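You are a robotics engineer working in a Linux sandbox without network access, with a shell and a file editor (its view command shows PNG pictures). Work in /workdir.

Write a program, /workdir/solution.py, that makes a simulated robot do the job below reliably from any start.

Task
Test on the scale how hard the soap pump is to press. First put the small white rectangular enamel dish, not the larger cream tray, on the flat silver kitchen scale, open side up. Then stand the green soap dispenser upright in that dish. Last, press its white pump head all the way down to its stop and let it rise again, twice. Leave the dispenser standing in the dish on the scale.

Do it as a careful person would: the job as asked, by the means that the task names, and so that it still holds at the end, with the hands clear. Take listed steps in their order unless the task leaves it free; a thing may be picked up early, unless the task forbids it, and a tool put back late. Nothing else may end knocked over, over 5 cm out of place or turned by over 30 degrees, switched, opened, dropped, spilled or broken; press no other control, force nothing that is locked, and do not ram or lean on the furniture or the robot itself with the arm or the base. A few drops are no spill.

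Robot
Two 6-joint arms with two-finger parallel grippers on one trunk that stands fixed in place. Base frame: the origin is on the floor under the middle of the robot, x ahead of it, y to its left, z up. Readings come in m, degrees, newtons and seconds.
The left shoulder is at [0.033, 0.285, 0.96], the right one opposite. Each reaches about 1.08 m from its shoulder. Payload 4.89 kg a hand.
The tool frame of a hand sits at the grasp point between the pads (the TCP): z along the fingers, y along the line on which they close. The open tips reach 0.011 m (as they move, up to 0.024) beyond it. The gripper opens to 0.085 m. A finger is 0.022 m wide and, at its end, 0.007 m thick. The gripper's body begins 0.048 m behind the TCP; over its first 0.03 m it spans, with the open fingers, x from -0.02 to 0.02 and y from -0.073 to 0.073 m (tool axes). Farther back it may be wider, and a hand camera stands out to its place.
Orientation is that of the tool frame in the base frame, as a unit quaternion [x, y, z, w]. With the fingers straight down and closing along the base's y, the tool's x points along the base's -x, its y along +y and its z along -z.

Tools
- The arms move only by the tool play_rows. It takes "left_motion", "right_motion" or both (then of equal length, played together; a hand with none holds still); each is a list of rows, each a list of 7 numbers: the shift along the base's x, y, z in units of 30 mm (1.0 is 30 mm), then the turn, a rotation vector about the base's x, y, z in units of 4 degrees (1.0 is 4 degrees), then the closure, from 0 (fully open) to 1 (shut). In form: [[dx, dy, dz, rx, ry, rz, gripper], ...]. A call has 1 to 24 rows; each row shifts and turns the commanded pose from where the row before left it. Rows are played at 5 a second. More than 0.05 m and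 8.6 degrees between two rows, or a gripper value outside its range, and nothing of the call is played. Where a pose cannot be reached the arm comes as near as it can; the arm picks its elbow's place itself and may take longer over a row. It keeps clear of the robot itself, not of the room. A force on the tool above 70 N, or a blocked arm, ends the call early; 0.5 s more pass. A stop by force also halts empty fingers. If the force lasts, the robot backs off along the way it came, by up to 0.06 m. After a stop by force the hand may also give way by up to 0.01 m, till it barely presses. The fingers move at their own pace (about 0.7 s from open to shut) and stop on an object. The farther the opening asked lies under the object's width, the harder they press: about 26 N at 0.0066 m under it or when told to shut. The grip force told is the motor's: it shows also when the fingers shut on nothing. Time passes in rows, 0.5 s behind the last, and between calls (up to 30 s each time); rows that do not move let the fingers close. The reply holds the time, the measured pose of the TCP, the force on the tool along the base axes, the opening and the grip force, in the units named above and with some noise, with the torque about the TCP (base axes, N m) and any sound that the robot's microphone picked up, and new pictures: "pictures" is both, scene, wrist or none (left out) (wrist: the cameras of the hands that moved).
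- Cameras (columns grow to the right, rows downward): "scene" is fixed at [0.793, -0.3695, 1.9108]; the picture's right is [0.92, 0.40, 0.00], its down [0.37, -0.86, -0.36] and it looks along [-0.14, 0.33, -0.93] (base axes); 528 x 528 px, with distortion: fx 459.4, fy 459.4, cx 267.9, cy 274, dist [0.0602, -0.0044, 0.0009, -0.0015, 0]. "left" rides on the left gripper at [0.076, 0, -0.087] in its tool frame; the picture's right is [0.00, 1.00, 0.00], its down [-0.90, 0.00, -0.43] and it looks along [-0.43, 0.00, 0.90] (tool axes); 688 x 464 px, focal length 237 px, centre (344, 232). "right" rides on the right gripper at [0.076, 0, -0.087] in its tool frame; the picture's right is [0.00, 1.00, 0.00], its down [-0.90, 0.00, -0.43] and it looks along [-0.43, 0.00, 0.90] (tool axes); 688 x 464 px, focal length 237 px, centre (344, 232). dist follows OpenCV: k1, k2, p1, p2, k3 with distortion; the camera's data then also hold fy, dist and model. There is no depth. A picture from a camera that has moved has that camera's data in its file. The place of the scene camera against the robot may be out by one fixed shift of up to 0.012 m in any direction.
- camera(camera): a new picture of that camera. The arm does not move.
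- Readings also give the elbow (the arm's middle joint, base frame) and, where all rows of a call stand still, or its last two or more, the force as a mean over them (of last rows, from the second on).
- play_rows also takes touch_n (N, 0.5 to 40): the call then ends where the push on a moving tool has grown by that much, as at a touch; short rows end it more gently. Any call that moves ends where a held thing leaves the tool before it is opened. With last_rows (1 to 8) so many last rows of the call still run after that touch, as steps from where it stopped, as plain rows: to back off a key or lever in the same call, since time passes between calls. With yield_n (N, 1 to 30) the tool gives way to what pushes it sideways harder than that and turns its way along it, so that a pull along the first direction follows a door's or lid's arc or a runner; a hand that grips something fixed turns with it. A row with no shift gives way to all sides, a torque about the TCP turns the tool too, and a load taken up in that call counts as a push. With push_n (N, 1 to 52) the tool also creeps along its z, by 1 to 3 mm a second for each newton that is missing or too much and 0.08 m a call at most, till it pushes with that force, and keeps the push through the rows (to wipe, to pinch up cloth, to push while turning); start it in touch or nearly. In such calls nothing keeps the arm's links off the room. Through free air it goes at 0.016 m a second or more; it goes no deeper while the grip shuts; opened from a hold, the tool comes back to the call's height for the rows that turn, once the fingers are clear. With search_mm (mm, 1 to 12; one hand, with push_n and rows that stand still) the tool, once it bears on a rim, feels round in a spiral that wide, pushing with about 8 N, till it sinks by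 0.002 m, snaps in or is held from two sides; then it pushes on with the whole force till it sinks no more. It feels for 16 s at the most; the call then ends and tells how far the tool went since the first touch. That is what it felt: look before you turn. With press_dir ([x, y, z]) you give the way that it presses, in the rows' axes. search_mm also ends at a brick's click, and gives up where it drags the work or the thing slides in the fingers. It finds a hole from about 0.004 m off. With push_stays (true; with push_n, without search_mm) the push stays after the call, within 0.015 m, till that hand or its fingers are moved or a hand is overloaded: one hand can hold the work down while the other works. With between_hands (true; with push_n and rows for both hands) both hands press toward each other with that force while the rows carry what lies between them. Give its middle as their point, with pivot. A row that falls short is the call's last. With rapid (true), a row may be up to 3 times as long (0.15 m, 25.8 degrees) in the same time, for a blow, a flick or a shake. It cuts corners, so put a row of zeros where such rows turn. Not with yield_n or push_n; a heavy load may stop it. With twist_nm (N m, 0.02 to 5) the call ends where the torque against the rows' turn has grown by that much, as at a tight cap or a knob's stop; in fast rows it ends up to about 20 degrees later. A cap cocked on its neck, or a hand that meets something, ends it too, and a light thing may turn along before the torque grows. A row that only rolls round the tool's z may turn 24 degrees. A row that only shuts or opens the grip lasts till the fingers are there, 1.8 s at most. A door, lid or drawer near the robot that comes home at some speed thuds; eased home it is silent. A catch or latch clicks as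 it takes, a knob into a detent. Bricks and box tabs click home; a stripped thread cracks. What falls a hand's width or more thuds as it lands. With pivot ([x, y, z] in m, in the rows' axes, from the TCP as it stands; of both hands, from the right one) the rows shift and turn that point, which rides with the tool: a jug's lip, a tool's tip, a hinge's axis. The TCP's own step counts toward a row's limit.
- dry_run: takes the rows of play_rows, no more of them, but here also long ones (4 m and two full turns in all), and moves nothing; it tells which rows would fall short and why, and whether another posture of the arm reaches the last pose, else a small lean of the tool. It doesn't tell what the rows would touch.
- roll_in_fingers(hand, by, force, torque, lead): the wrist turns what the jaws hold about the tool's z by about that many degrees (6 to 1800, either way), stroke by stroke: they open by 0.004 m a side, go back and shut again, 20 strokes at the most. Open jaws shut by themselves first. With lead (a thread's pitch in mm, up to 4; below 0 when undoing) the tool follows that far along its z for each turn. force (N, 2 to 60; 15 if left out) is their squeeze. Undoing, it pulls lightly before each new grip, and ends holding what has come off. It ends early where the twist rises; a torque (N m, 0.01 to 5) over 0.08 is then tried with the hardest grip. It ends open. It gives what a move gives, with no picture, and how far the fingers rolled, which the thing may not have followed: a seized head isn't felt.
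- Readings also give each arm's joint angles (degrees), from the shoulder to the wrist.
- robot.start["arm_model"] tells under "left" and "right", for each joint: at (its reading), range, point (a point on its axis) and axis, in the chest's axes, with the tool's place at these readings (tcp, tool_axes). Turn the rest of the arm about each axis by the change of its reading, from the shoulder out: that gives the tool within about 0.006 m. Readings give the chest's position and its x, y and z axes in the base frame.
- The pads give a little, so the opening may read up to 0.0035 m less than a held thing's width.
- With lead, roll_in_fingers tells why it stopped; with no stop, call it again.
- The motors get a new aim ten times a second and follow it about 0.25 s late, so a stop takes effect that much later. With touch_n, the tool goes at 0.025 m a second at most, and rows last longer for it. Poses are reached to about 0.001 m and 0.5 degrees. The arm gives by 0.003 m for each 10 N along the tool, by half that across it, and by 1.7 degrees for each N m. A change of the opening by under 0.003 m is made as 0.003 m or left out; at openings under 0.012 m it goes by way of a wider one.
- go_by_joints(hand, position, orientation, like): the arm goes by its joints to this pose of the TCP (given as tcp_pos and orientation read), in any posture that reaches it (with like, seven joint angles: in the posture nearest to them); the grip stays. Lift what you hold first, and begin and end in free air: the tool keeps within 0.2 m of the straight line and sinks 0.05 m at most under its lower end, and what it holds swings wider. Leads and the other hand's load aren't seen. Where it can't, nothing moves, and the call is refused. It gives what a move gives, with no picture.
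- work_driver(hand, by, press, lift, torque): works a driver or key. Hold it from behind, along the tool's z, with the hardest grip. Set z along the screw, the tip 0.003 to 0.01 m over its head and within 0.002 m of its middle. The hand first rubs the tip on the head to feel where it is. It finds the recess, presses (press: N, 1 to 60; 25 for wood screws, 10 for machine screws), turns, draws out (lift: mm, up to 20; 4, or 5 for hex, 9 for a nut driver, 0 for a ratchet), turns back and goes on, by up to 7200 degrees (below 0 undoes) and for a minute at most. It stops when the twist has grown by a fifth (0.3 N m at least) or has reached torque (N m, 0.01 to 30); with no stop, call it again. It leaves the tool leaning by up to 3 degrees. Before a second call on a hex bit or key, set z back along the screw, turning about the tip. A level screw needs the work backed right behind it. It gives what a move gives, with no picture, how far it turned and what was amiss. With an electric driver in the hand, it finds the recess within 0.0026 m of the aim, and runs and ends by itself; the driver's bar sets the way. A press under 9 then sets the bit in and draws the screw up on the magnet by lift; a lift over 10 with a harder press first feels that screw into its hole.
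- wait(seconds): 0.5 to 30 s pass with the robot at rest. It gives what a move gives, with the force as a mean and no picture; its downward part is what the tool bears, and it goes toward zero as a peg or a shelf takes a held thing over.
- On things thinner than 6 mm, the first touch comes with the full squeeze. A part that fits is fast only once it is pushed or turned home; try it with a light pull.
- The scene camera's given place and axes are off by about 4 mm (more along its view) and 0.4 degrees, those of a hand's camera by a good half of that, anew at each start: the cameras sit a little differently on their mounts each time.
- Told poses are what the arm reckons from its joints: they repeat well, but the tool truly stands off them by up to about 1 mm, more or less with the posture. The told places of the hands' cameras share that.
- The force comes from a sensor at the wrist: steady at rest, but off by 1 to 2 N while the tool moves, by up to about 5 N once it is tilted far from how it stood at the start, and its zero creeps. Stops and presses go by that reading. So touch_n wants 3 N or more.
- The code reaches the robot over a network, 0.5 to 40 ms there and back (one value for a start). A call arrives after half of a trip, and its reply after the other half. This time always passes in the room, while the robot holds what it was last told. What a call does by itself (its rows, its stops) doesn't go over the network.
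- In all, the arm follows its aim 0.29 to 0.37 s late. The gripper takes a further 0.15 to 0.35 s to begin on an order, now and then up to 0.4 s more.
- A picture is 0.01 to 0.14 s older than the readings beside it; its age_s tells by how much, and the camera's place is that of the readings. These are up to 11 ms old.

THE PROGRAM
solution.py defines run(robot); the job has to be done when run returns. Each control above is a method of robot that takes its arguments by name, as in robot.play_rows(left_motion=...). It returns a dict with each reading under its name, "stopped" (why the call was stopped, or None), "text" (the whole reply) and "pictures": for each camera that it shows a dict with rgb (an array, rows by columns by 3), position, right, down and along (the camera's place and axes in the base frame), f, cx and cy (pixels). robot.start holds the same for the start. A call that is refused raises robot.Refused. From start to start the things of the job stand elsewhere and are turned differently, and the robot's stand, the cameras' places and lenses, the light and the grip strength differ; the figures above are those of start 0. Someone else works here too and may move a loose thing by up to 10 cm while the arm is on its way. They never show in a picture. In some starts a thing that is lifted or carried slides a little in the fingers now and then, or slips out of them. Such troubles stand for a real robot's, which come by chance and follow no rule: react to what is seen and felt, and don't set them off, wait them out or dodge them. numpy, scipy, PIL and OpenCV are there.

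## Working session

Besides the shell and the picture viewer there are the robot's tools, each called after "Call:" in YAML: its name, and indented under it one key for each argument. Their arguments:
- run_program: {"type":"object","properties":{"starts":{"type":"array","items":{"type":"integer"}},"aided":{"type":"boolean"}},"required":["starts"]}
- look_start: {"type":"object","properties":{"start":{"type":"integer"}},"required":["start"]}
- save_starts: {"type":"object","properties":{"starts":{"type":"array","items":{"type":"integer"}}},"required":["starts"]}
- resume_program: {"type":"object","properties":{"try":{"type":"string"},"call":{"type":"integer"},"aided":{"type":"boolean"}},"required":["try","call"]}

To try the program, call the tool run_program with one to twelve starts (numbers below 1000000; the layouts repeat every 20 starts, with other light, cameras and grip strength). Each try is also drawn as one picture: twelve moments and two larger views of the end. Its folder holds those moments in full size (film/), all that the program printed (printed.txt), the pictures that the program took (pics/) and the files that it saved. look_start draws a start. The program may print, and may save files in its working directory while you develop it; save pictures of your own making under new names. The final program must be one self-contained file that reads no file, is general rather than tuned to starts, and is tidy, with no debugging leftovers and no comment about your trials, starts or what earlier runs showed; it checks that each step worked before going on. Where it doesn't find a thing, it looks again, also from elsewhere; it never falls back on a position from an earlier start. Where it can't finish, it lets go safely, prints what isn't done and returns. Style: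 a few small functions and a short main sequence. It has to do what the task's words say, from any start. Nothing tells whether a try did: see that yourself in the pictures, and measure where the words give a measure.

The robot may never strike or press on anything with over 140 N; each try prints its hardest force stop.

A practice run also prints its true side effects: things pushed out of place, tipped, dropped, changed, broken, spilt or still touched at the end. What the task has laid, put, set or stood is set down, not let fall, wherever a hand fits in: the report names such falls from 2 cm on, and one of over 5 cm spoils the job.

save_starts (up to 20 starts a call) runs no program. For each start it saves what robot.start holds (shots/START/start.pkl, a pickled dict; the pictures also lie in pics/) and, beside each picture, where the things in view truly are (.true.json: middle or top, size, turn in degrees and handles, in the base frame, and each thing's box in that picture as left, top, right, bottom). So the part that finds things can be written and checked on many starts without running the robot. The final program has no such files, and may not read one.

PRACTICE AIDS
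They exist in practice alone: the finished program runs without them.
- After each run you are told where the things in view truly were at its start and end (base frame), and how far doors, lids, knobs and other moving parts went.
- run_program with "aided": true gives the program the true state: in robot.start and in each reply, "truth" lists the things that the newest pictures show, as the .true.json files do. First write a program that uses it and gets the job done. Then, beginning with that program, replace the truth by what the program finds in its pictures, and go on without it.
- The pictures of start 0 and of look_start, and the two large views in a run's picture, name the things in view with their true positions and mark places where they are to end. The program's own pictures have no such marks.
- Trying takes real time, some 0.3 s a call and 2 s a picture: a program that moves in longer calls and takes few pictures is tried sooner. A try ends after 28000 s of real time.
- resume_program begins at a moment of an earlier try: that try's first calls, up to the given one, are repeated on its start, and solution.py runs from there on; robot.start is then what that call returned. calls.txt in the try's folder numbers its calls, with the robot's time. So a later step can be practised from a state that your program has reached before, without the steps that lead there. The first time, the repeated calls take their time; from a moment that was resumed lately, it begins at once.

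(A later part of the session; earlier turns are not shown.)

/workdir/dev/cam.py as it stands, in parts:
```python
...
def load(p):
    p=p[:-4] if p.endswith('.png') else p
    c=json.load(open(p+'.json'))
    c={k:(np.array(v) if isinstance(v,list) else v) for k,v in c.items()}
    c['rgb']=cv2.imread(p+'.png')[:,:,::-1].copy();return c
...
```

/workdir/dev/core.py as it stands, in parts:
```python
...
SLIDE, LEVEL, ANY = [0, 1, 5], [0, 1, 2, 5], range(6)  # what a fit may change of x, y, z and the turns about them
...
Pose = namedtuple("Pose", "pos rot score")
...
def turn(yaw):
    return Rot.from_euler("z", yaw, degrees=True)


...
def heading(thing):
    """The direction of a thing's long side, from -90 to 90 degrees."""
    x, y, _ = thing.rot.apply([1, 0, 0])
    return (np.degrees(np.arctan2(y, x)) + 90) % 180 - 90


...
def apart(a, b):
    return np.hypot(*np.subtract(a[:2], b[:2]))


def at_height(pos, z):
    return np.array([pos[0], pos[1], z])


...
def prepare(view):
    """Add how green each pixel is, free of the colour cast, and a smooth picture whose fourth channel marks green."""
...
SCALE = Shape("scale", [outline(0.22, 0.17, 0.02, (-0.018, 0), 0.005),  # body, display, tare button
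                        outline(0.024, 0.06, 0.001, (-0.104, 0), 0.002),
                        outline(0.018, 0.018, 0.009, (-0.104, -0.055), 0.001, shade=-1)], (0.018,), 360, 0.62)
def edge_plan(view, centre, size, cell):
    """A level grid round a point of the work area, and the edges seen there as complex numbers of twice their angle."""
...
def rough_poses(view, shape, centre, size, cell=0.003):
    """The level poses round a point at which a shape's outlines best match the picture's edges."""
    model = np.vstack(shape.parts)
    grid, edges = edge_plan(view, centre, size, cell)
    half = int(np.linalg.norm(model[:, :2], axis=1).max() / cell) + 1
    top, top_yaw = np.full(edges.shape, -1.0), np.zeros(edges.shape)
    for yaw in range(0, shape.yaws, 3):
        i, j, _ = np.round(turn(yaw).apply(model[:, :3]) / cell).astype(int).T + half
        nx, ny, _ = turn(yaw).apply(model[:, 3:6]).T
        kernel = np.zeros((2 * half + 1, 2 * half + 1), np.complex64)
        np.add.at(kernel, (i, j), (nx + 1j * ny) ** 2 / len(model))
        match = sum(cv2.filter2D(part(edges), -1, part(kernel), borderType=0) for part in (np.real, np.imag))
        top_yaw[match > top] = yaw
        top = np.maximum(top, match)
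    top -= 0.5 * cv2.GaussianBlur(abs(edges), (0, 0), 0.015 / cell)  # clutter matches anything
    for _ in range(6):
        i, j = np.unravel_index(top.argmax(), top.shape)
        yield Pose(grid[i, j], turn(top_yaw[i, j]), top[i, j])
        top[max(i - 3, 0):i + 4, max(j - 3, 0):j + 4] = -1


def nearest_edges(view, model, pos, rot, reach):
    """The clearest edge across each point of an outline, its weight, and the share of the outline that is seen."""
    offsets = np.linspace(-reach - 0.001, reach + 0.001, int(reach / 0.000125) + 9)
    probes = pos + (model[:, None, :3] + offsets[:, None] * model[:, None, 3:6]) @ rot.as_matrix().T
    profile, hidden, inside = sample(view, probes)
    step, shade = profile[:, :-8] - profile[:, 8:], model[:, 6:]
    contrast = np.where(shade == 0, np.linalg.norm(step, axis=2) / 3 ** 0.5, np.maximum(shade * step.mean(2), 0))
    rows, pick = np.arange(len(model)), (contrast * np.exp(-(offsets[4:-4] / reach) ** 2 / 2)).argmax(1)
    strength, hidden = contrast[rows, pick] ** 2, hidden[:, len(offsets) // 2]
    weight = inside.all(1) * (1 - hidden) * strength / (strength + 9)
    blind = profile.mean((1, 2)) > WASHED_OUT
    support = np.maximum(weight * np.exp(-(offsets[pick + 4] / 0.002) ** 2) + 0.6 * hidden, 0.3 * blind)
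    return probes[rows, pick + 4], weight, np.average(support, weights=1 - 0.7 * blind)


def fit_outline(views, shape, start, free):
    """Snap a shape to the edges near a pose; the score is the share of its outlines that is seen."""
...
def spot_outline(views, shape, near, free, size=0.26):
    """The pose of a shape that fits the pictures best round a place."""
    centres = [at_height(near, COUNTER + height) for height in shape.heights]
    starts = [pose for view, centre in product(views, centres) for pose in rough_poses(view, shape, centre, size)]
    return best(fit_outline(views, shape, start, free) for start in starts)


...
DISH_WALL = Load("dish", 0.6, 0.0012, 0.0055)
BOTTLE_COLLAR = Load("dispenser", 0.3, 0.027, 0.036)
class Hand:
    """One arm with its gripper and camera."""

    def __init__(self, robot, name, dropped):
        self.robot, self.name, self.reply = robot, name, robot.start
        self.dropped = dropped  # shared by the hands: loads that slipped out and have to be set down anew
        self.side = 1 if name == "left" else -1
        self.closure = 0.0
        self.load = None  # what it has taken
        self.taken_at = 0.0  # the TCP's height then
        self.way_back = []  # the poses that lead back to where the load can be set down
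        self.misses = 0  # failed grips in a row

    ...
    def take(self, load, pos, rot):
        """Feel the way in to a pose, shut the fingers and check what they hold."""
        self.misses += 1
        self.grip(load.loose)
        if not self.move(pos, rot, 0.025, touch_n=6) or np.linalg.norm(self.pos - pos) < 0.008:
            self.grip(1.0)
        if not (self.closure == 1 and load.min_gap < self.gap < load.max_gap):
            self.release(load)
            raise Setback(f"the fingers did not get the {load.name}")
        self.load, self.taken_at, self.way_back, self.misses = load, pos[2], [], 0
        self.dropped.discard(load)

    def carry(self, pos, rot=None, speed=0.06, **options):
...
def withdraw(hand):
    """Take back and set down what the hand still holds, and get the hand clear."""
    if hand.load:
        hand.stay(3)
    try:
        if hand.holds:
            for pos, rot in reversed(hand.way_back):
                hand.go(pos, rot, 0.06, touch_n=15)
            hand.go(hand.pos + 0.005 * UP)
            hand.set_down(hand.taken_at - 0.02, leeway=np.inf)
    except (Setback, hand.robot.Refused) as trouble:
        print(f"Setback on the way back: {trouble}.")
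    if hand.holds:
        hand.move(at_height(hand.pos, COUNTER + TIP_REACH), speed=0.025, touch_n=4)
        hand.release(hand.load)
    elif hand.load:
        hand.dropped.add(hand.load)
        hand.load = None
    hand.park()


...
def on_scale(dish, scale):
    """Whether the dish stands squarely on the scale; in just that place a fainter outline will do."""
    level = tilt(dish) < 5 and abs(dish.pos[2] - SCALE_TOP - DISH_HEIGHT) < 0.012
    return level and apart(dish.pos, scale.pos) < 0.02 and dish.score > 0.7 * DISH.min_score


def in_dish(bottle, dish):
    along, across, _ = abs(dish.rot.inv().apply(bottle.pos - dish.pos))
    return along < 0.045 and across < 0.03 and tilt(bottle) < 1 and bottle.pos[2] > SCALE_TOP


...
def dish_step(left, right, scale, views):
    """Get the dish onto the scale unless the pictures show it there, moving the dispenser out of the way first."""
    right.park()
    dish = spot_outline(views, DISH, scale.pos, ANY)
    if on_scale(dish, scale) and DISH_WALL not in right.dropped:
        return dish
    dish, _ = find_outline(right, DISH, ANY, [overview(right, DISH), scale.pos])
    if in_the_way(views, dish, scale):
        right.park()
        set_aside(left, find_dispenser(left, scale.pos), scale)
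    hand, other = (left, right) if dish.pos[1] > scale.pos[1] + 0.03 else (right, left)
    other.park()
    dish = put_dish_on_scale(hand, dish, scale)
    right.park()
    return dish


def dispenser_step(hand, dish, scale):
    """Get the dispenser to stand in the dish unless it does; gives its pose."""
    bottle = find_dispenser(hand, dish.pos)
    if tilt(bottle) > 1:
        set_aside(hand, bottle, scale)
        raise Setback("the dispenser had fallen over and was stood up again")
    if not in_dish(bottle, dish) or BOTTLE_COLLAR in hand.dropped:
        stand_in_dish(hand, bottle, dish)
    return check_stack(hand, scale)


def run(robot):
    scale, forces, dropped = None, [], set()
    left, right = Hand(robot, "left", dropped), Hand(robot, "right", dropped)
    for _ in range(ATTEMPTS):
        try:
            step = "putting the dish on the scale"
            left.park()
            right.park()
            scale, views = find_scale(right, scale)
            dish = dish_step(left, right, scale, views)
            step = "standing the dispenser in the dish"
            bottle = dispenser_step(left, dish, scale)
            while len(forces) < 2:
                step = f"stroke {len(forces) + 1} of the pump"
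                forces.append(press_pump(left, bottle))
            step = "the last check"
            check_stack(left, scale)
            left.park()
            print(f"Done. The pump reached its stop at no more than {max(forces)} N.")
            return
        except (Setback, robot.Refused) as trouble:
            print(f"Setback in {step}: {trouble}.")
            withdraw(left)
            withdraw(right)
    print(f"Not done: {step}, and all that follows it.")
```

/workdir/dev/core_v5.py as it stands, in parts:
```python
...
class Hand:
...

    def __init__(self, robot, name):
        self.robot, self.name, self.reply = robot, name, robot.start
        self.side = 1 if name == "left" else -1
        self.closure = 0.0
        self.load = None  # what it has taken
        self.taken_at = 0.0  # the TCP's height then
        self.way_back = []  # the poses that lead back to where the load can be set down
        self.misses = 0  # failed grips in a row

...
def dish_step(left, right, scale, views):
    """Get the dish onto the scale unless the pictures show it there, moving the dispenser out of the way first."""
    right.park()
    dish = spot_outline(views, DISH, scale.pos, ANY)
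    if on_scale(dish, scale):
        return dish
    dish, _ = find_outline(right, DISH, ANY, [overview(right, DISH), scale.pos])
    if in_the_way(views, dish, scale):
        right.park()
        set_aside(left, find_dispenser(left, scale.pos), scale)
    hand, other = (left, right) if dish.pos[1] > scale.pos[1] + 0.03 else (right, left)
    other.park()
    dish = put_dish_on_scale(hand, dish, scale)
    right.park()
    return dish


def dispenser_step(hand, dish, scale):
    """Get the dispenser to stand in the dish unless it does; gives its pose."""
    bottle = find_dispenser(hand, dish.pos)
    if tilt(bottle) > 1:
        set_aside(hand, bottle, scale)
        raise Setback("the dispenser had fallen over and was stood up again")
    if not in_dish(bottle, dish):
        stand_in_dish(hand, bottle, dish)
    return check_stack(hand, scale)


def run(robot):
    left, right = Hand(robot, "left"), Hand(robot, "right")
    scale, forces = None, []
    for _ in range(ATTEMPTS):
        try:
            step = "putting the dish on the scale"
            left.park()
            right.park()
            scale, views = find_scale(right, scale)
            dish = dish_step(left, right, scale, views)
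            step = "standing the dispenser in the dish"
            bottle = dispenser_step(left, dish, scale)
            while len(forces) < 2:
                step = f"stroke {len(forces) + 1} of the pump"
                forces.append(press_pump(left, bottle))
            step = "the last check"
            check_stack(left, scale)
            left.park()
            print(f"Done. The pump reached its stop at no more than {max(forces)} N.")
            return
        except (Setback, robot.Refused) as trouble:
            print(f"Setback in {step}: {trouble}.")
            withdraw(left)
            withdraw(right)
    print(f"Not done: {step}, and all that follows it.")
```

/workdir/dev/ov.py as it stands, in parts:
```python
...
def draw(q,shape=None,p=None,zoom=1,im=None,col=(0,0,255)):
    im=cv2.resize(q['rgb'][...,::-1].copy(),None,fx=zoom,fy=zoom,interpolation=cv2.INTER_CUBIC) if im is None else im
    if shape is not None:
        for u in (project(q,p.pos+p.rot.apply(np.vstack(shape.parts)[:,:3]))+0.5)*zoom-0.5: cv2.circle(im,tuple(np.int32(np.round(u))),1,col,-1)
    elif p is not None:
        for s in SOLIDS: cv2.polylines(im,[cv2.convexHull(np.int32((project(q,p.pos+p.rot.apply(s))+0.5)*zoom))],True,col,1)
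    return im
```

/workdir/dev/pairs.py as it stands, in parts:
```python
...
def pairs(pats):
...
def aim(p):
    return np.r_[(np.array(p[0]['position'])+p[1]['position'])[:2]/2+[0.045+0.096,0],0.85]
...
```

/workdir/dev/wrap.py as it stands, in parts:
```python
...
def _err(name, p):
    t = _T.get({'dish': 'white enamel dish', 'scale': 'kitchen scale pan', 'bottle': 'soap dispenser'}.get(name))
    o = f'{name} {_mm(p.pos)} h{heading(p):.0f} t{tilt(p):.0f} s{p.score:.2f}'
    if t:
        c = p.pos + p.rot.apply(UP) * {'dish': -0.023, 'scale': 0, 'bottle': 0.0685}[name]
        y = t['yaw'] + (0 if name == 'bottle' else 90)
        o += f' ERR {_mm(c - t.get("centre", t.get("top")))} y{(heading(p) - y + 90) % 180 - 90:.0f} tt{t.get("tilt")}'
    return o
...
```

```bash
cd /workdir/dev; cp core.py core_v7.py; ls; cat data.py; echo ------; cat pairs.py; echo ------; cat t22.py; echo -----; cat build.sh; echo ----; cat stale.py; ls ../runs/033*
```

```text
a.png
b.png
bench.py
bench2.py
build.sh
cam.py
cfg.py
core.py
core_v3.py
core_v4.py
core_v5.py
core_v6.py
core_v7.py
data.py
expo.py
held.py
inject.py
kin.py
lib.py
m_left_0.png
m_left_12.png
m_left_16.png
m_left_4.png
m_left_8.png
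m_right_0.png
m_right_12.png
m_right_16.png
m_right_4.png
m_right_8.png
m_scene_0.png
m_scene_12.png
m_scene_18.png
m_scene_6.png
mont.py
ov.py
pairs.pkl
pairs.py
stale.py
summ.py
t1.py
t10.py
t11.py
t12.py
t13.py
t14.py
t15.py
t16.py
t17.py
t18.py
t19.py
t2.py
t20.py
t21.py
t22.py
t3.py
t4.py
t5.py
t6.py
t7.py
t8.py
t9.py
tile.py
truth.py
vis.py
vis2.py
wrap.py
import glob,pickle,cv2,numpy as np,json
from truth import truth
from core import prepare
def rec(f):
    q=pickle.load(open(f,'rb'));q['rgb']=cv2.imdecode(q.pop('png'),1);q['file']=f
    q['truth']={t['name']:t for t in q['reply'].get('truth',[])};return prepare(q)
def recs(pat,cam='*'):
    for f in sorted(glob.glob(f'/workdir/runs/{pat}/rec_*_{cam}.pkl')): yield rec(f)
def shots(cam):
    for i in range(20):
        q=dict(pickle.load(open(f'/workdir/shots/{i}/start.pkl','rb'))['pictures'][cam]);q['truth']=truth(i);q['file']=f'shot{i}/{cam}';q['cam']=cam;yield prepare(q)
def pic(run,name):
    q=json.load(open(f'/workdir/runs/{run}/pics/{name}.json'))
    q={k:(np.array(v) if isinstance(v,list) else v) for k,v in q.items()}
    q['rgb']=cv2.imread(f'/workdir/runs/{run}/pics/{name}.png')[...,::-1].copy();q['file']=f'{run}/{name}';return prepare(q)
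def pics(run,cam='right'):
    return [pic(run,f.split('/')[-1][:-5]) for f in sorted(glob.glob(f'/workdir/runs/{run}/pics/*_{cam}.json'))]
------
from ov import *
import re
def pairs(pats):
  "consecutive look_at picture pairs, with the last known truth"
  for pat in pats:
    for d in sorted(glob.glob(f'/workdir/runs/{pat}')):
        T={};prev=None
        for f in sorted(glob.glob(d+'/rec_*.pkl')):
            q=rec(f);q.pop('smooth');q.pop('green');T.update(q['truth']);q['T']=dict(T);q['n']=int(f.split('rec_')[1][:3])
            if prev and q.get('n0',q['n']-1)==prev['n']+1 and q['cam']==prev['cam']!='scene' and abs(abs(q['position'][1]-prev['position'][1])-0.08)<0.01 and abs(q['position'][2]-prev['position'][2])<0.005:
                yield prev,q; prev=None
            else: prev=q
def aim(p):
    return np.r_[(np.array(p[0]['position'])+p[1]['position'])[:2]/2+[0.045+0.096,0],0.85]
if __name__=='__main__':
    out=[];seen=set()
    for p in pairs(['012_*','013_*','014_*']):
        a=aim(p);key=(p[0]['file'].split('/')[3],p[0]['cam'],tuple(np.round(a,2)),str(p[1]['T'].get('white enamel dish',{}).get('centre')),str(p[1]['T'].get('soap dispenser',{}).get('centre')))
        if key in seen: continue
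        seen.add(key);out.append(p)
    print(len(out));pickle.dump(out,open('pairs.pkl','wb'))
------
from pairs import *
ims=[]
for p in pairs(['033_start63']):
    if p[1]['T']['white enamel dish']['centre'][2]>0.888 and apart(aim(p),[0.648,0.13])<0.08:
        v=[prepare(x) for x in p];k=Pose(np.array([0.648,0.13,0.868]),turn(0),1);s=fit_outline(v,SCALE,k,LEVEL);g=spot_outline(v,SCALE,k.pos,LEVEL)
        print(p[0]['n'],aim(p).round(3),s.pos.round(3),round(s.score,2),g.pos.round(3),round(g.score,2))
        ims.append(draw(v[0],SCALE,s)[:350])
        if len(ims)==4: break
cv2.imwrite('a.png',np.vstack([np.hstack(ims[:2]),np.hstack(ims[2:])]))
-----
#!/bin/sh
cd /workdir/dev; cat core.py wrap.py "$@" > ../solution.py
----

# ---- development only: stale beliefs, as if a thing had been moved after it was seen
_MODES = {(0.868, 0.283): 'bottle5', (0.762, 0.279): 'bottle2', (0.617, 0.364): 'dish', (0.688, 0.396): 'scale',
          (0.794, 0.23): 'way', (0.703, 0.289): 'dishon', (0.842, 0.21): 'left'}
_once = set()
def _mode(m):
    if _state['mode'] == m and m not in _once:
        _once.add(m); log('INJECT', m); return True
_state = {}
_main0 = _main
def _main(robot):
    _state['mode'] = _MODES.get(tuple(_T['soap dispenser']['centre'][:2])); _main0(robot)
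def _sh(p, d): return Pose(p.pos + d, p.rot, p.score)
_fd = find_dispenser
def find_dispenser(*a):
    p = _fd(*a)
    return _sh(p, [-0.04, 0.05, 0]) if _mode('bottle5') else _sh(p, [0.015, -0.015, 0]) if _mode('bottle2') else p
_fo = find_outline; _cnt = [0]
def find_outline(hand, shape, *a):
    p, v = _fo(hand, shape, *a); _cnt[0] += shape is DISH
    return (_sh(p, [0.01, 0.04, 0]) if _cnt[0] == 2 and _mode('dish') else p), v
_fs = find_scale
def find_scale(*a):
    p, v = _fs(*a)
    return (_sh(p, [0.06, -0.04, 0]) if _mode('scale') else p), v
_iw = in_the_way
def in_the_way(*a): return _mode('way') or _iw(*a)
_ds = dish_step
def dish_step(*a):
    p = _ds(*a)
    return _sh(p, [-0.03, 0.05, 0]) if _mode('dishon') else p
_pd = put_dish_on_scale
def put_dish_on_scale(hand, dish, scale):
    if not _mode('left'): return _pd(hand, dish, scale)
    sd = Hand.set_down
    Hand.set_down = lambda self, h, leeway: sd(self, h - 0.018, leeway)
    try: return _pd(hand, dish, _sh(scale, [-0.04, 0.18, 0]))
    finally: Hand.set_down = sd
_sd = Hand.set_down
def _set_down(self, h, leeway):
    if _mode('drop' + self.load.name):
        self.move(at_height(self.pos, h + 0.055)); self.grip(self.load.loose); self.grip(1.0)
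    return _sd(self, h, leeway)
Hand.set_down = _set_down
_MODES.update({(0.77, 0.28): 'dropdish', (0.857, 0.246): 'dropdispenser'})
../runs/033_start63:
calls.txt
film
film.png
log.txt
pics
printed.txt
rec_003_scene.pkl
rec_005_right.pkl
rec_007_right.pkl
rec_009_scene.pkl
rec_011_right.pkl
rec_015_right.pkl
rec_017_right.pkl
rec_019_right.pkl
rec_022_right.pkl
rec_037_right.pkl
rec_039_right.pkl
rec_041_scene.pkl
rec_043_right.pkl
rec_045_right.pkl
rec_047_right.pkl
rec_049_right.pkl
rec_051_right.pkl
rec_054_right.pkl
rec_056_right.pkl
rec_058_right.pkl
rec_060_right.pkl
rec_062_right.pkl
rec_064_right.pkl
rec_066_right.pkl
rec_068_right.pkl
rec_070_right.pkl
rec_072_right.pkl
rec_074_right.pkl
rec_076_right.pkl
rec_079_right.pkl
rec_081_scene.pkl
rec_083_left.pkl
rec_085_left.pkl
rec_089_left.pkl
rec_097_left.pkl
rec_107_left.pkl
rec_109_left.pkl
rec_111_scene.pkl
rec_113_right.pkl
rec_115_right.pkl
rec_117_right.pkl
rec_119_right.pkl
rec_121_right.pkl
rec_123_right.pkl
rec_125_right.pkl
rec_127_right.pkl
rec_129_right.pkl
rec_131_right.pkl
rec_133_right.pkl
rec_135_right.pkl
rec_137_right.pkl
rec_139_right.pkl
rec_141_right.pkl
rec_143_right.pkl
rec_146_right.pkl
rec_148_right.pkl
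rec_150_scene.pkl
rec_154_left.pkl
rec_157_left.pkl
rec_159_left.pkl
rec_161_left.pkl
rec_163_scene.pkl
rec_165_right.pkl
rec_167_right.pkl
rec_169_right.pkl
rec_171_right.pkl
rec_173_right.pkl
rec_175_right.pkl
rec_177_right.pkl
rec_179_right.pkl
rec_181_right.pkl
rec_183_right.pkl
rec_185_right.pkl
rec_187_right.pkl
rec_189_right.pkl
rec_191_right.pkl
rec_193_right.pkl
rec_195_right.pkl
rec_197_right.pkl
rec_199_right.pkl
rec_201_scene.pkl
rec_204_left.pkl
rec_208_left.pkl
rec_210_left.pkl
rec_212_left.pkl
rec_214_scene.pkl
rec_216_right.pkl
rec_218_right.pkl
rec_221_right.pkl
rec_223_right.pkl
rec_225_right.pkl
rec_228_right.pkl
rec_230_right.pkl
rec_232_right.pkl
rec_234_right.pkl
rec_236_right.pkl
rec_238_right.pkl
rec_241_right.pkl
rec_243_right.pkl
rec_245_right.pkl
rec_247_right.pkl
rec_249_right.pkl
rec_251_right.pkl
rec_253_right.pkl
rec_255_scene.pkl
rec_258_left.pkl
rec_263_left.pkl
rec_265_left.pkl
rec_267_left.pkl
rec_269_scene.pkl
rec_271_right.pkl
rec_273_right.pkl
rec_276_right.pkl
rec_278_right.pkl
rec_280_right.pkl
rec_282_right.pkl
rec_284_right.pkl
rec_286_right.pkl
rec_288_right.pkl
rec_290_right.pkl
rec_292_right.pkl
rec_294_right.pkl
rec_297_right.pkl
rec_299_right.pkl
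rec_302_right.pkl
rec_305_right.pkl
rec_307_right.pkl
rec_309_right.pkl
rec_311_scene.pkl
rec_313_left.pkl
rec_317_left.pkl
rec_319_left.pkl
rec_321_left.pkl
rec_323_scene.pkl
rec_325_right.pkl
rec_327_right.pkl
rec_329_right.pkl
rec_331_right.pkl
rec_333_right.pkl
rec_335_right.pkl
rec_337_right.pkl
rec_339_right.pkl
rec_341_right.pkl
rec_343_right.pkl
rec_346_right.pkl
rec_348_right.pkl
rec_350_right.pkl
rec_352_right.pkl
rec_354_right.pkl
rec_356_right.pkl
rec_358_right.pkl
rec_360_right.pkl
rec_362_right.pkl
rec_364_right.pkl
rec_366_scene.pkl
rec_370_left.pkl
rec_372_left.pkl
rec_375_left.pkl
rec_377_left.pkl
rec_379_scene.pkl
rec_381_right.pkl
rec_383_right.pkl
rec_385_right.pkl
rec_387_right.pkl
rec_389_right.pkl
rec_392_right.pkl
rec_394_right.pkl
rec_396_right.pkl
rec_398_right.pkl
rec_400_right.pkl
rec_402_right.pkl
rec_404_right.pkl
rec_406_right.pkl
rec_408_right.pkl
rec_410_right.pkl
rec_412_right.pkl
rec_414_right.pkl
rec_416_right.pkl
rec_418_scene.pkl
rec_420_left.pkl
rec_422_left.pkl
rec_424_left.pkl
rec_426_left.pkl
rec_428_scene.pkl
rec_430_right.pkl
rec_432_right.pkl
rec_434_right.pkl
rec_436_right.pkl
rec_438_right.pkl
rec_440_right.pkl
rec_442_right.pkl
rec_444_right.pkl
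rec_446_right.pkl
rec_448_right.pkl
rec_451_right.pkl
rec_453_right.pkl
rec_456_right.pkl
rec_458_right.pkl
rec_460_right.pkl
rec_462_right.pkl
rec_465_right.pkl
rec_467_right.pkl
rec_469_scene.pkl
rec_471_left.pkl
rec_473_left.pkl
rec_475_left.pkl
rec_477_left.pkl
rec_479_scene.pkl
rec_481_right.pkl
rec_483_right.pkl
rec_485_right.pkl
rec_488_right.pkl
rec_490_right.pkl
rec_492_right.pkl
rec_494_right.pkl
rec_496_right.pkl
rec_498_right.pkl
rec_500_right.pkl
rec_502_right.pkl
rec_504_right.pkl
rec_507_right.pkl
rec_509_right.pkl
rec_511_right.pkl
rec_513_right.pkl
rec_515_right.pkl
rec_517_right.pkl
rec_519_scene.pkl
rec_521_left.pkl
rec_523_left.pkl
rec_525_left.pkl
rec_527_left.pkl
rec_529_scene.pkl
rec_531_right.pkl
rec_533_right.pkl
rec_535_right.pkl
rec_537_right.pkl
rec_539_right.pkl
rec_541_right.pkl
rec_543_right.pkl
rec_545_right.pkl
rec_549_right.pkl
rec_551_right.pkl
rec_553_right.pkl
rec_555_right.pkl
rec_557_right.pkl
rec_559_right.pkl
rec_561_right.pkl
rec_564_right.pkl
rec_566_right.pkl
rec_569_right.pkl
rec_571_scene.pkl
rec_573_left.pkl
rec_575_left.pkl
rec_577_left.pkl
rec_579_left.pkl
rec_581_scene.pkl
rec_583_right.pkl
rec_585_right.pkl
rec_587_right.pkl
rec_589_right.pkl
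rec_591_right.pkl
rec_593_right.pkl
rec_595_right.pkl
rec_597_right.pkl
rec_599_right.pkl
rec_601_right.pkl
rec_604_right.pkl
rec_606_right.pkl
rec_609_right.pkl
rec_611_right.pkl
rec_613_right.pkl
rec_615_right.pkl
rec_617_right.pkl
rec_619_right.pkl
rec_621_scene.pkl
rec_624_left.pkl
rec_628_left.pkl
rec_630_left.pkl
rec_633_left.pkl
rec_635_scene.pkl
rec_637_right.pkl
rec_639_right.pkl
rec_641_right.pkl
rec_643_right.pkl
rec_645_right.pkl
rec_647_right.pkl
rec_649_right.pkl
rec_651_right.pkl
rec_653_right.pkl
rec_655_right.pkl
rec_657_right.pkl
rec_659_right.pkl
rec_661_right.pkl
rec_663_right.pkl
rec_665_right.pkl
rec_667_right.pkl
rec_670_right.pkl
rec_672_right.pkl
rec_674_scene.pkl
rec_676_left.pkl
rec_678_left.pkl
rec_681_left.pkl
rec_686_left.pkl
rec_688_scene.pkl
rec_690_right.pkl
rec_692_right.pkl
rec_694_right.pkl
rec_696_right.pkl
rec_698_right.pkl
rec_700_right.pkl
rec_702_right.pkl
rec_704_right.pkl
rec_707_right.pkl
rec_709_right.pkl
rec_711_right.pkl
rec_713_right.pkl
rec_715_right.pkl
rec_717_right.pkl
rec_719_right.pkl
rec_721_right.pkl
rec_723_right.pkl
rec_725_right.pkl
rec_727_scene.pkl
rec_729_left.pkl
rec_732_left.pkl
rec_734_left.pkl
rec_736_left.pkl
solution.py

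../runs/033_start68:
calls.txt
film
film.png
log.txt
pics
printed.txt
rec_003_scene.pkl
rec_005_right.pkl
rec_008_right.pkl
rec_010_scene.pkl
rec_012_right.pkl
rec_014_right.pkl
rec_016_right.pkl
rec_020_right.pkl
rec_023_right.pkl
rec_039_right.pkl
rec_041_right.pkl
rec_043_scene.pkl
rec_045_right.pkl
rec_047_right.pkl
rec_049_scene.pkl
rec_051_right.pkl
rec_053_right.pkl
rec_056_left.pkl
rec_058_left.pkl
rec_061_left.pkl
rec_075_left.pkl
rec_077_left.pkl
rec_078_scene.pkl
rec_080_left.pkl
rec_082_left.pkl
rec_086_left.pkl
rec_094_left.pkl
rec_104_left.pkl
rec_106_left.pkl
rec_108_left.pkl
rec_119_left.pkl
rec_129_left.pkl
rec_131_left.pkl
solution.py

../runs/033_start69:
calls.txt
film
film.png
log.txt
pics
printed.txt
rec_003_scene.pkl
rec_007_right.pkl
rec_010_right.pkl
rec_012_scene.pkl
rec_019_right.pkl
rec_026_right.pkl
rec_033_right.pkl
rec_037_right.pkl
rec_040_right.pkl
rec_053_scene.pkl
rec_056_right.pkl
rec_059_right.pkl
rec_061_scene.pkl
rec_064_right.pkl
rec_067_right.pkl
rec_074_right.pkl
rec_076_right.pkl
rec_084_right.pkl
rec_099_right.pkl
rec_103_right.pkl
rec_105_scene.pkl
rec_107_left.pkl
rec_109_left.pkl
rec_113_left.pkl
rec_120_left.pkl
rec_130_left.pkl
rec_132_left.pkl
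rec_134_left.pkl
rec_146_left.pkl
rec_156_left.pkl
rec_158_left.pkl
solution.py

../runs/033_start70:
calls.txt
film
film.png
log.txt
pics
printed.txt
rec_003_scene.pkl
rec_005_right.pkl
rec_007_right.pkl
rec_009_scene.pkl
rec_011_right.pkl
rec_013_right.pkl
rec_015_right.pkl
rec_017_right.pkl
rec_020_right.pkl
rec_034_right.pkl
rec_036_right.pkl
rec_038_scene.pkl
rec_040_left.pkl
rec_042_left.pkl
rec_046_left.pkl
rec_053_left.pkl
rec_063_left.pkl
rec_065_left.pkl
rec_067_left.pkl
rec_078_left.pkl
rec_088_left.pkl
rec_090_left.pkl
solution.py
```

```bash
cd /workdir/dev; python - <<'E'
s=open('core.py').read()
def rep(a,b):
    global s
    assert s.count(a)==1,(a,s.count(a)); s=s.replace(a,b)
rep("def __init__(self, robot, name, dropped):","def __init__(self, robot, name):")
rep("        self.dropped = dropped  # shared by the hands: loads that slipped out and have to be set down anew\n","")
rep("        self.dropped.discard(load)\n","")
rep("""    elif hand.load:
        hand.dropped.add(hand.load)
        hand.load = None
""","    hand.load = None\n")
rep("if on_scale(dish, scale) and DISH_WALL not in right.dropped:","if on_scale(dish, scale):")
rep("if not in_dish(bottle, dish) or BOTTLE_COLLAR in hand.dropped:","if not in_dish(bottle, dish):")
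rep("""    scale, forces, dropped = None, [], set()
    left, right = Hand(robot, "left", dropped), Hand(robot, "right", dropped)
""","""    left, right = Hand(robot, "left"), Hand(robot, "right")
    scale, forces = None, []
""")
open('core.py','w').write(s)
E
cat wrap.py; cat ov.py | head -30
cat > t23.py <<'E'
import core,sys,time
from pairs import *
from multiprocessing import Pool
def rough_w(view, shape, centre, size, power, peaks, cell=0.003, clutter=0.5):
    model = np.vstack(shape.parts)
    w=np.concatenate([np.full(len(p),len(p)**-power) for p in shape.parts]);w/=w.sum()
    grid, edges = edge_plan(view, centre, size, cell)
    half = int(np.linalg.norm(model[:, :2], axis=1).max() / cell) + 1
    top, top_yaw = np.full(edges.shape, -1.0), np.zeros(edges.shape)
    for yaw in range(0, shape.yaws, 3):
        i, j, _ = np.round(turn(yaw).apply(model[:, :3]) / cell).astype(int).T + half
        nx, ny, _ = turn(yaw).apply(model[:, 3:6]).T
        kernel = np.zeros((2 * half + 1, 2 * half + 1), np.complex64)
        np.add.at(kernel, (i, j), (nx + 1j * ny) ** 2 * w)
        match = sum(cv2.filter2D(part(edges), -1, part(kernel), borderType=0) for part in (np.real, np.imag))
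        top_yaw[match > top] = yaw
        top = np.maximum(top, match)
    top -= clutter * cv2.GaussianBlur(abs(edges), (0, 0), 0.015 / cell)
    for _ in range(peaks):
        i, j = np.unravel_index(top.argmax(), top.shape)
        yield Pose(grid[i, j], turn(top_yaw[i, j]), top[i, j])
        top[max(i - 3, 0):i + 4, max(j - 3, 0):j + 4] = -1
def job(p):
    cv2.setNumThreads(1)
    v=[prepare(x) for x in p];T=p[1]['T'];sc=T['kitchen scale'] if 'kitchen scale' in T else None
    return v,T
if __name__=='__main__':
    P=[p for p in pairs(['033_start63'])]
    print(len(P)); print({k:v for k,v in P[5][1]['T'].items() if 'scale' in k})
    pickle.dump(P[:30],open('p63.pkl','wb'))
E
python t23.py; nproc
```

```text
# ======================================================== development wrapper
import pickle as _pk, time as _t, traceback as _tb
_LOG = open('log.txt', 'w')
_T = {}
def log(*a): print(*a, file=_LOG, flush=True)
def _mm(v): return np.round(np.asarray(v) * 1000).astype(int).tolist()
class Rec:
    def __init__(s, robot):
        s._r = robot; s.start = robot.start; s.Refused = robot.Refused; s.n = 0; s.note(robot.start)
    def note(s, r):
        for t in r.get('truth', []): _T[t['name']] = t
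    def __getattr__(s, a):
        f = getattr(s._r, a)
        def g(*x, **k):
            r = f(*x, **k); s.n += 1; s.note(r)
            s.last = r
            if a == 'play_rows':
                h = 'left' if 'left_motion' in k else 'right'
                o = {x: y for x, y in k.items() if 'motion' not in x and x != 'pictures'}
                snd = [v for x, v in r.items() if 'sound' in x or 'heard' in x]
                log(f'{s.n:3d} {r["time_s"]:.0f}s {h[0]}', _mm(r[h + '_tcp_pos']), 'F', r[h + '_ft_force'], 'g', r[h + '_finger_gap'], o or '', (r['stopped'] or '')[:90], snd or '')
            if a == 'dry_run': log(f'{s.n:3d} dry', r['text'][:110])
            return r
        return g
def _err(name, p):
    t = _T.get({'dish': 'white enamel dish', 'scale': 'kitchen scale pan', 'bottle': 'soap dispenser'}.get(name))
    o = f'{name} {_mm(p.pos)} h{heading(p):.0f} t{tilt(p):.0f} s{p.score:.2f}'
    if t:
        c = p.pos + p.rot.apply(UP) * {'dish': -0.023, 'scale': 0, 'bottle': 0.0685}[name]
        y = t['yaw'] + (0 if name == 'bottle' else 90)
        o += f' ERR {_mm(c - t.get("centre", t.get("top")))} y{(heading(p) - y + 90) % 180 - 90:.0f} tt{t.get("tilt")}'
    return o
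def _spy(fn, name, depth=[0]):
    f = globals()[fn]
    def g(*a, **k):
        depth[0] += 1
        try: p = f(*a, **k)
        finally: depth[0] -= 1
        if not depth[0]: log('     ', fn, _err(name or a[1].name, p))
        return p
    globals()[fn] = g
for _f, _n in (('spot_outline', None), ('fit_outline', None), ('spot_dispenser', 'bottle'), ('refit_dispenser', 'bottle')): _spy(_f, _n)
_req = require
def require(c, t):
    if not c: log('!!!!', t)
    _req(c, t)
_run = run
def run(robot):
    t0 = _t.process_time()
    try: _main(Rec(robot))
    except Exception: log(_tb.format_exc()); raise
    log('cpu', _t.process_time() - t0)
_main = _run
_fp = fit_paint
_so = stand_on
def stand_on(hand, held, spot):
    global best
    b0 = best
    def b(p):
        r = b0(p); log('      in-hand', _err('bottle', r)); return r
    best = b
    try: return _so(hand, held, spot)
    finally: best = b0

_pic = Hand.picture
def _picture(self, camera=None):
    n0 = self.robot.n; v = _pic(self, camera); c = camera or self.name; r = self.robot.last
    q = {k: x for k, x in v.items() if k not in ('green', 'smooth')}
    q['png'] = cv2.imencode('.png', q.pop('rgb'))[1]; q['cam'] = c
    q['reply'] = {k: x for k, x in r.items() if k != 'pictures'}; q['n0'] = n0
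    _pk.dump(q, open(f'rec_{self.robot.n:03d}_{c}.pkl', 'wb'))
    b, d = _T.get('soap dispenser', {}), _T.get('white enamel dish', {})
    log(f'{self.robot.n:3d} pic {c} x{self.robot.n - n0} gl{glare(v):.2f}', *(('B', b.get('centre'), b.get('yaw'), b.get('tilt'), 'D', d.get('centre'), d.get('yaw'), d.get('tilt')) if b else ()))
    return v
Hand.picture = _picture
from core import *;from data import *
def draw(q,shape=None,p=None,zoom=1,im=None,col=(0,0,255)):
    im=cv2.resize(q['rgb'][...,::-1].copy(),None,fx=zoom,fy=zoom,interpolation=cv2.INTER_CUBIC) if im is None else im
    if shape is not None:
        for u in (project(q,p.pos+p.rot.apply(np.vstack(shape.parts)[:,:3]))+0.5)*zoom-0.5: cv2.circle(im,tuple(np.int32(np.round(u))),1,col,-1)
    elif p is not None:
        for s in SOLIDS: cv2.polylines(im,[cv2.convexHull(np.int32((project(q,p.pos+p.rot.apply(s))+0.5)*zoom))],True,col,1)
    return im
148
{'kitchen scale pan': {'name': 'kitchen scale pan', 'top': [0.648, 0.13, 0.868], 'size': [0.146, 0.14], 'yaw': -90.0}, 'kitchen scale tare button': {'name': 'kitchen scale tare button', 'centre': [0.544, 0.075, 0.869], 'handles': [[0.544, 0.075, 0.871]], 'moves': 'slides', 'axis': [0.0, 0.0, -1.0], 'now': -0.0, 'shut_open': [0.0, 0.002]}, 'kitchen scale': {'name': 'kitchen scale', 'centre': [0.63, 0.13, 0.859], 'size': [0.17, 0.22, 0.018], 'yaw': -90.0, 'tilt': 0, 'foot_top_z': [0.85, 0.868]}}
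2
```

```bash
cd /workdir/dev; cat > t24.py <<'E'
import core,time
from pairs import *
from t23 import rough_w
P=pickle.load(open('p63.pkl','rb'))
for p in P[:22]:
    T=p[1]['T']; tr=np.array(T['kitchen scale pan']['top'])
    if apart(aim(p),tr)>0.2 or T['white enamel dish']['centre'][2]<0.888: continue
    v=[prepare(x) for x in p]
    s=fit_outline(v,SCALE,Pose(tr,turn(0),1),LEVEL);o=f"{p[0]['n']} {p[0]['cam']} {aim(p).round(2)[:2]} local {s.score:.2f} |"
    for pw in (0,0.5,1):
        core.rough_poses=lambda a,b,c,d: rough_w(a,b,c,d,pw,6)
        g=core.spot_outline(v,SCALE,aim(p),LEVEL); o+=f' {g.score:.2f} {apart(g.pos,tr)*1000:4.0f} |'
    print(o)
E
time python t24.py
```

```text
Traceback (most recent call last):
  File "/workdir/dev/t24.py", line 12, in <module>
    g=core.spot_outline(v,SCALE,aim(p),LEVEL); o+=f' {g.score:.2f} {apart(g.pos,tr)*1000:4.0f} |'
  File "/workdir/dev/core.py", line 220, in spot_outline
    starts = [pose for view, centre in product(views, centres) for pose in rough_poses(view, shape, centre, size)]
                                                                           ~~~~~~~~~~~^^^^^^^^^^^^^^^^^^^^^^^^^^^
  File "/workdir/dev/t23.py", line 6, in rough_w
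    w=np.concatenate([np.full(len(p),len(p)**-power) for p in shape.parts]);w/=w.sum()
                                                                            ^^^^^^^^^^
numpy._core._exceptions._UFuncOutputCastingError: Cannot cast ufunc 'divide' output from dtype('float64') to dtype('int64') with casting rule 'same_kind'

real	0m0.608s
user	0m0.723s
sys	0m0.071s
```

```bash
cd /workdir/dev; sed -i 's/for pw in (0,0.5,1)/for pw in (0.,0.5,1.)/' t24.py; time python t24.py
```

```text
37 right [0.71 0.09] local 0.00 | 0.37  155 | 0.37  155 | 0.39   55 |
43 right [0.71 0.09] local 0.00 | 0.37  156 | 0.39  142 | 0.39  142 |
68 right [0.6  0.08] local 0.73 | 0.44  200 | 0.44  200 | 0.45   56 |
72 right [0.8  0.08] local 0.00 | 0.40  241 | 0.40  241 | 0.40  241 |
76 right [0.71 0.09] local 0.17 | 0.37  164 | 0.37  164 | 0.37  164 |
107 left [0.71 0.09] local 0.00 | 0.46  105 | 0.46  105 | 0.47  105 |
113 right [0.71 0.09] local 0.00 | 0.42  123 | 0.42  123 | 0.42  111 |
137 right [0.6  0.08] local 0.77 | 0.43  207 | 0.44  212 | 0.43  205 |
real	0m35.338s
user	0m35.392s
sys	0m0.104s
```

```bash
cd /workdir/dev; cat > t25.py <<'E'
import core,time
from pairs import *
from t23 import rough_w
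P=pickle.load(open('p63.pkl','rb'))
p=[p for p in P if p[0]['n']==68][0]
v=[prepare(x) for x in p];tr=np.array([0.648,0.13,0.868])
s=fit_outline(v,SCALE,Pose(tr,turn(0),1),LEVEL)
ims=[draw(x,SCALE,s) for x in v]
es=[]
for x in v:
    g,e=edge_plan(x,at_height(aim(p),0.868),0.26,0.003)
    es.append(cv2.resize(np.uint8(abs(e)*255)[::-1,::-1],(464,464)))
    for pw in (0.,1.):
      for cl in (0.5,0):
        r=list(rough_w(x,SCALE,at_height(aim(p),0.868),0.26,pw,40,clutter=cl))
        print(pw,cl,[(k,round(q.score,2),round(heading(q))) for k,q in enumerate(r) if apart(q.pos,tr)<0.01],round(r[0].score,2))
cv2.imwrite('a.png',np.vstack([np.hstack([i,cv2.cvtColor(e,cv2.COLOR_GRAY2BGR)]) for i,e in zip(ims,es)]))
E
python t25.py
```

```text
0.0 0.5 [(10, np.float64(0.19), 3)] 0.24
0.0 0 [(0, np.float64(0.6), 0)] 0.6
1.0 0.5 [(11, np.float64(0.26), 3)] 0.32
1.0 0 [(0, np.float64(0.67), 0)] 0.67
0.0 0.5 [(6, np.float64(0.22), 3)] 0.26
0.0 0 [(0, np.float64(0.62), 3), (1, np.float64(0.47), -3)] 0.62
1.0 0.5 [(7, np.float64(0.3), 3)] 0.36
1.0 0 [(0, np.float64(0.7), 3), (1, np.float64(0.53), -3)] 0.7
```

View /workdir/dev/a.png

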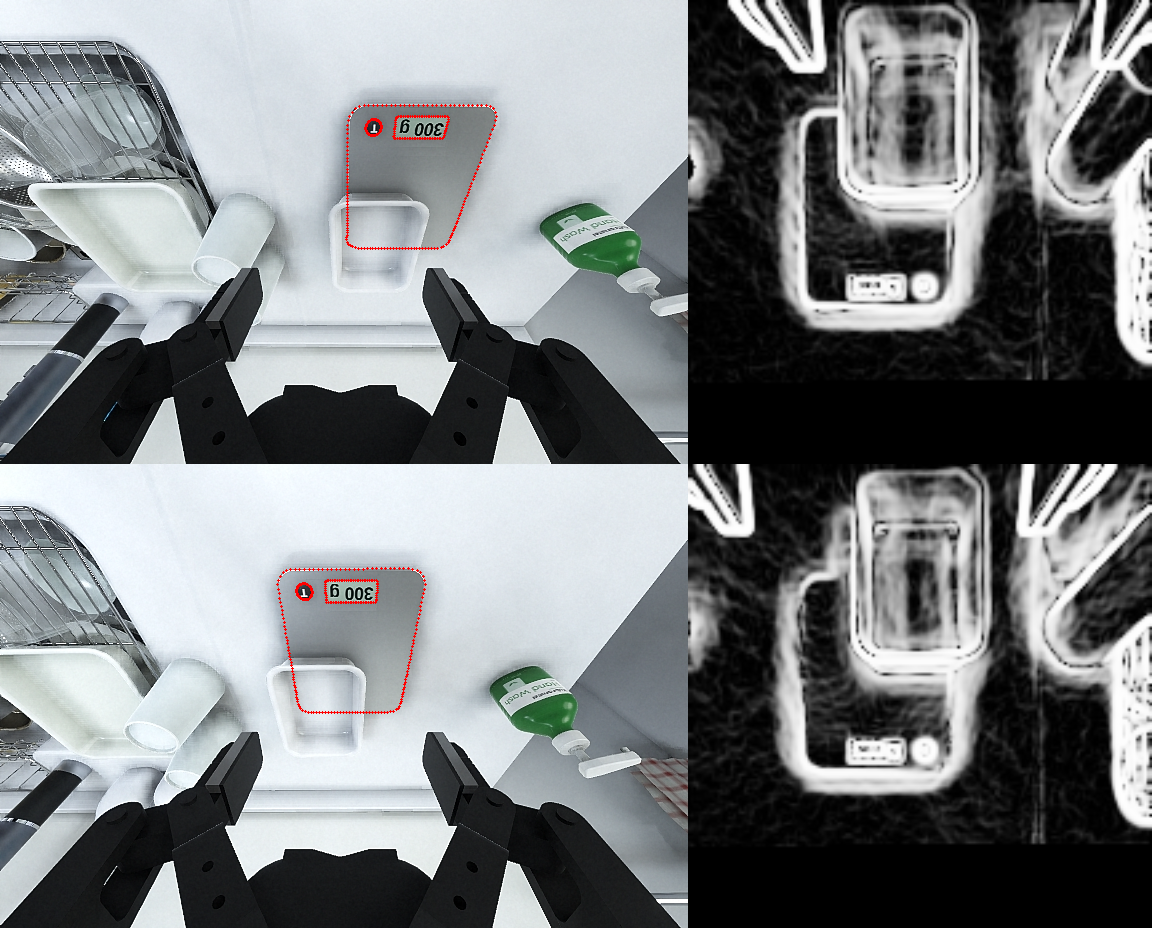

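```bash
cd /workdir/dev; python - <<'E'
s=open('core.py').read()
a=s[s.index("    top -= 0.5 * cv2.GaussianBlur(abs(edges)"):s.index("def nearest_edges")]
b='''    clutter = cv2.GaussianBlur(abs(edges), (0, 0), 0.015 / cell)  # it matches anything
    for merit in [top - 0.5 * clutter] * 6 + [top] * 2:
        i, j = np.unravel_index(merit.argmax(), merit.shape)
        yield Pose(grid[i, j], turn(top_yaw[i, j]), merit[i, j])
        merit[max(i - 3, 0):i + 4, max(j - 3, 0):j + 4] = -1


'''
s=s.replace(a,b)
open('core.py','w').write(s)
E
cat bench.py; cat bench2.py; cat t21.py
```

```text
import sys,time,importlib
from multiprocessing import Pool
from pairs import *
import core
cv2.setNumThreads(1)
P=pickle.load(open('pairs.pkl','rb'))
def one(i):
    p=[prepare(v) for v in P[i]];a=aim(p);T=p[1]['T'];d=T['white enamel dish'];b=T['soap dispenser']
    t0=time.time();s=spot_outline(list(p),DISH,a,ANY)
    c=s.pos-0.023*s.rot.apply(UP);e=np.abs(c-d['centre']).max()
    return (i,p[0]['file'][14:],s),apart(a,d['centre']),apart(b['centre'],d['centre'])<0.05,s.score,e,tilt(s),time.time()-t0
with Pool() as pool: R=pool.map(one,range(len(P)))
for name,sel in (('plain',lambda r:r[1]<0.06 and not r[2]),('bottle',lambda r:r[1]<0.06 and r[2]),('far',lambda r:r[1]>=0.06)):
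    S=[r for r in R if sel(r)];g=[r for r in S if r[4]<0.015];w=[r for r in S if r[4]>=0.015]
    print(name,len(S),'right',len(g),np.round(np.percentile([r[3] for r in g],[0,10,50,100]),2),'maxerr %.1f tilt %.1f'%(max(r[4] for r in g)*1000,max(r[5] for r in g)),'wrong',len(w),np.round(sorted([r[3] for r in w])[-5:],2))
    if name!='far':
        for r in w+[r for r in g if r[5]>2.5]: print('   ',r[0][:2],np.round(r[1:],3))
print('time',np.mean([r[6] for r in R]))

W=sorted([r for r in R if r[4]>=0.015],key=lambda r:-r[3])[:3]+sorted([r for r in R if r[4]<0.015 and r[1]<0.06],key=lambda r:r[3])[:3]
ims=[draw(P[r[0][0]][0],DISH,r[0][2])[:380,60:600] for r in W];print([round(r[3],2) for r in W])
cv2.imwrite('a.png',np.vstack([np.hstack(ims[:3]),np.hstack(ims[3:])]))
import sys,time
from multiprocessing import Pool
from pairs import *
cv2.setNumThreads(1)
P=pickle.load(open('pairs.pkl','rb'))
def sides(*rings):
    m=np.vstack(rings);k=np.round(np.arctan2(m[:,4],m[:,3])/(np.pi/2))%4
    return [m[k==i] for i in range(4)]
O=outline(0.186,0.128,0.026,shade=1)
V={'sides':sides(O)}
for w in (0.006,0.008,0.010): V[f'in{w}']=sides(outline(0.186,0.128,0.026,shade=1,step=0.004),outline(0.186-2*w,0.128-2*w,0.026-w,shade=-1,step=0.004))
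def one(a):
    i,name=a
    p=[prepare(v) for v in P[i]];a=aim(p);T=p[1]['T'];d=T['white enamel dish'];b=T['soap dispenser']
    s=spot_outline(list(p),DISH._replace(parts=V[name]),a,ANY)
    c=s.pos-0.023*s.rot.apply(UP);e=np.abs(c-d['centre']).max()
    return i,apart(a,d['centre']),apart(b['centre'],d['centre'])<0.05,s.score,e,tilt(s),c[2]-d['centre'][2]
for nm in V:
  print(nm)
  with Pool() as pool: R=pool.map(one,[(i,nm) for i in range(len(P))])
  for name,sel in (('plain',lambda r:r[1]<0.06 and not r[2]),('bottle',lambda r:r[1]<0.06 and r[2]),('far',lambda r:r[1]>=0.06)):
    S=[r for r in R if sel(r)];g=[r for r in S if r[4]<0.015];w=[r for r in S if r[4]>=0.015]
    print('  ',name,len(S),'right',len(g),np.round(np.percentile([r[3] for r in g],[0,10,50,100]),2),'maxerr %.1f tilt %.1f dz %.1f'%(max(r[4] for r in g)*1000,max(r[5] for r in g),1000*np.mean([r[6] for r in g])),'wrong',len(w),np.round(sorted([r[3] for r in w])[-5:],2))
from pairs import *
from multiprocessing import Pool
cv2.setNumThreads(1)
P=[p for p in pairs(['030_*','032_*','014_*']) if p[1]['T']['white enamel dish']['centre'][2]>0.888 and apart(aim(p),p[1]['T']['white enamel dish']['centre'])<0.06]
def one(p):
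    v=[prepare(x) for x in p];T=p[1]['T'];c=np.array(T['kitchen scale pan']['top'])
    k=Pose(c+[0.003,-0.004,0.002],turn(0),1);s=fit_outline(v,SCALE,k,LEVEL);g=spot_outline(v,SCALE,c,LEVEL)
    return s.score,g.score,p[0]['file'][14:40],(s.pos-c).round(3),(g.pos-c).round(3),round(heading(g))
with Pool() as pool: R=pool.map(one,P)
for r in sorted(R,key=lambda r:r[0])[:12]: print(round(r[0],2),round(r[1],2),*r[2:])
print(np.sort([r[1] for r in R])[:10].round(2))
```

```bash
cd /workdir/dev; python - <<'E'
s=open('core.py').read()
a=s[s.index("    for merit in [top"):s.index("def nearest_edges")]
b='''    for merit, count in ((top - 0.5 * clutter, 6), (top, 2)):
        for _ in range(count):
            i, j = np.unravel_index(merit.argmax(), merit.shape)
            yield Pose(grid[i, j], turn(top_yaw[i, j]), merit[i, j])
            merit[max(i - 3, 0):i + 4, max(j - 3, 0):j + 4] = -1


'''
s=s.replace(a,b)
open('core.py','w').write(s)
E
(time python bench.py) 2>&1 | tail -20
```

```text
plain 52 right 52 [0.71 0.75 0.78 0.83] maxerr 4.9 tilt 1.3 wrong 0 []
bottle 23 right 23 [0.69 0.7  0.73 0.79] maxerr 4.7 tilt 1.3 wrong 0 []
far 61 right 10 [0.55 0.56 0.68 0.84] maxerr 5.7 tilt 2.0 wrong 51 [0.43 0.43 0.44 0.44 0.49]
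time 2.187201484161265
[np.float64(0.49), np.float64(0.44), np.float64(0.44), np.float64(0.69), np.float64(0.69), np.float64(0.7)]

real	2m36.481s
user	5m6.723s
sys	0m0.814s
```

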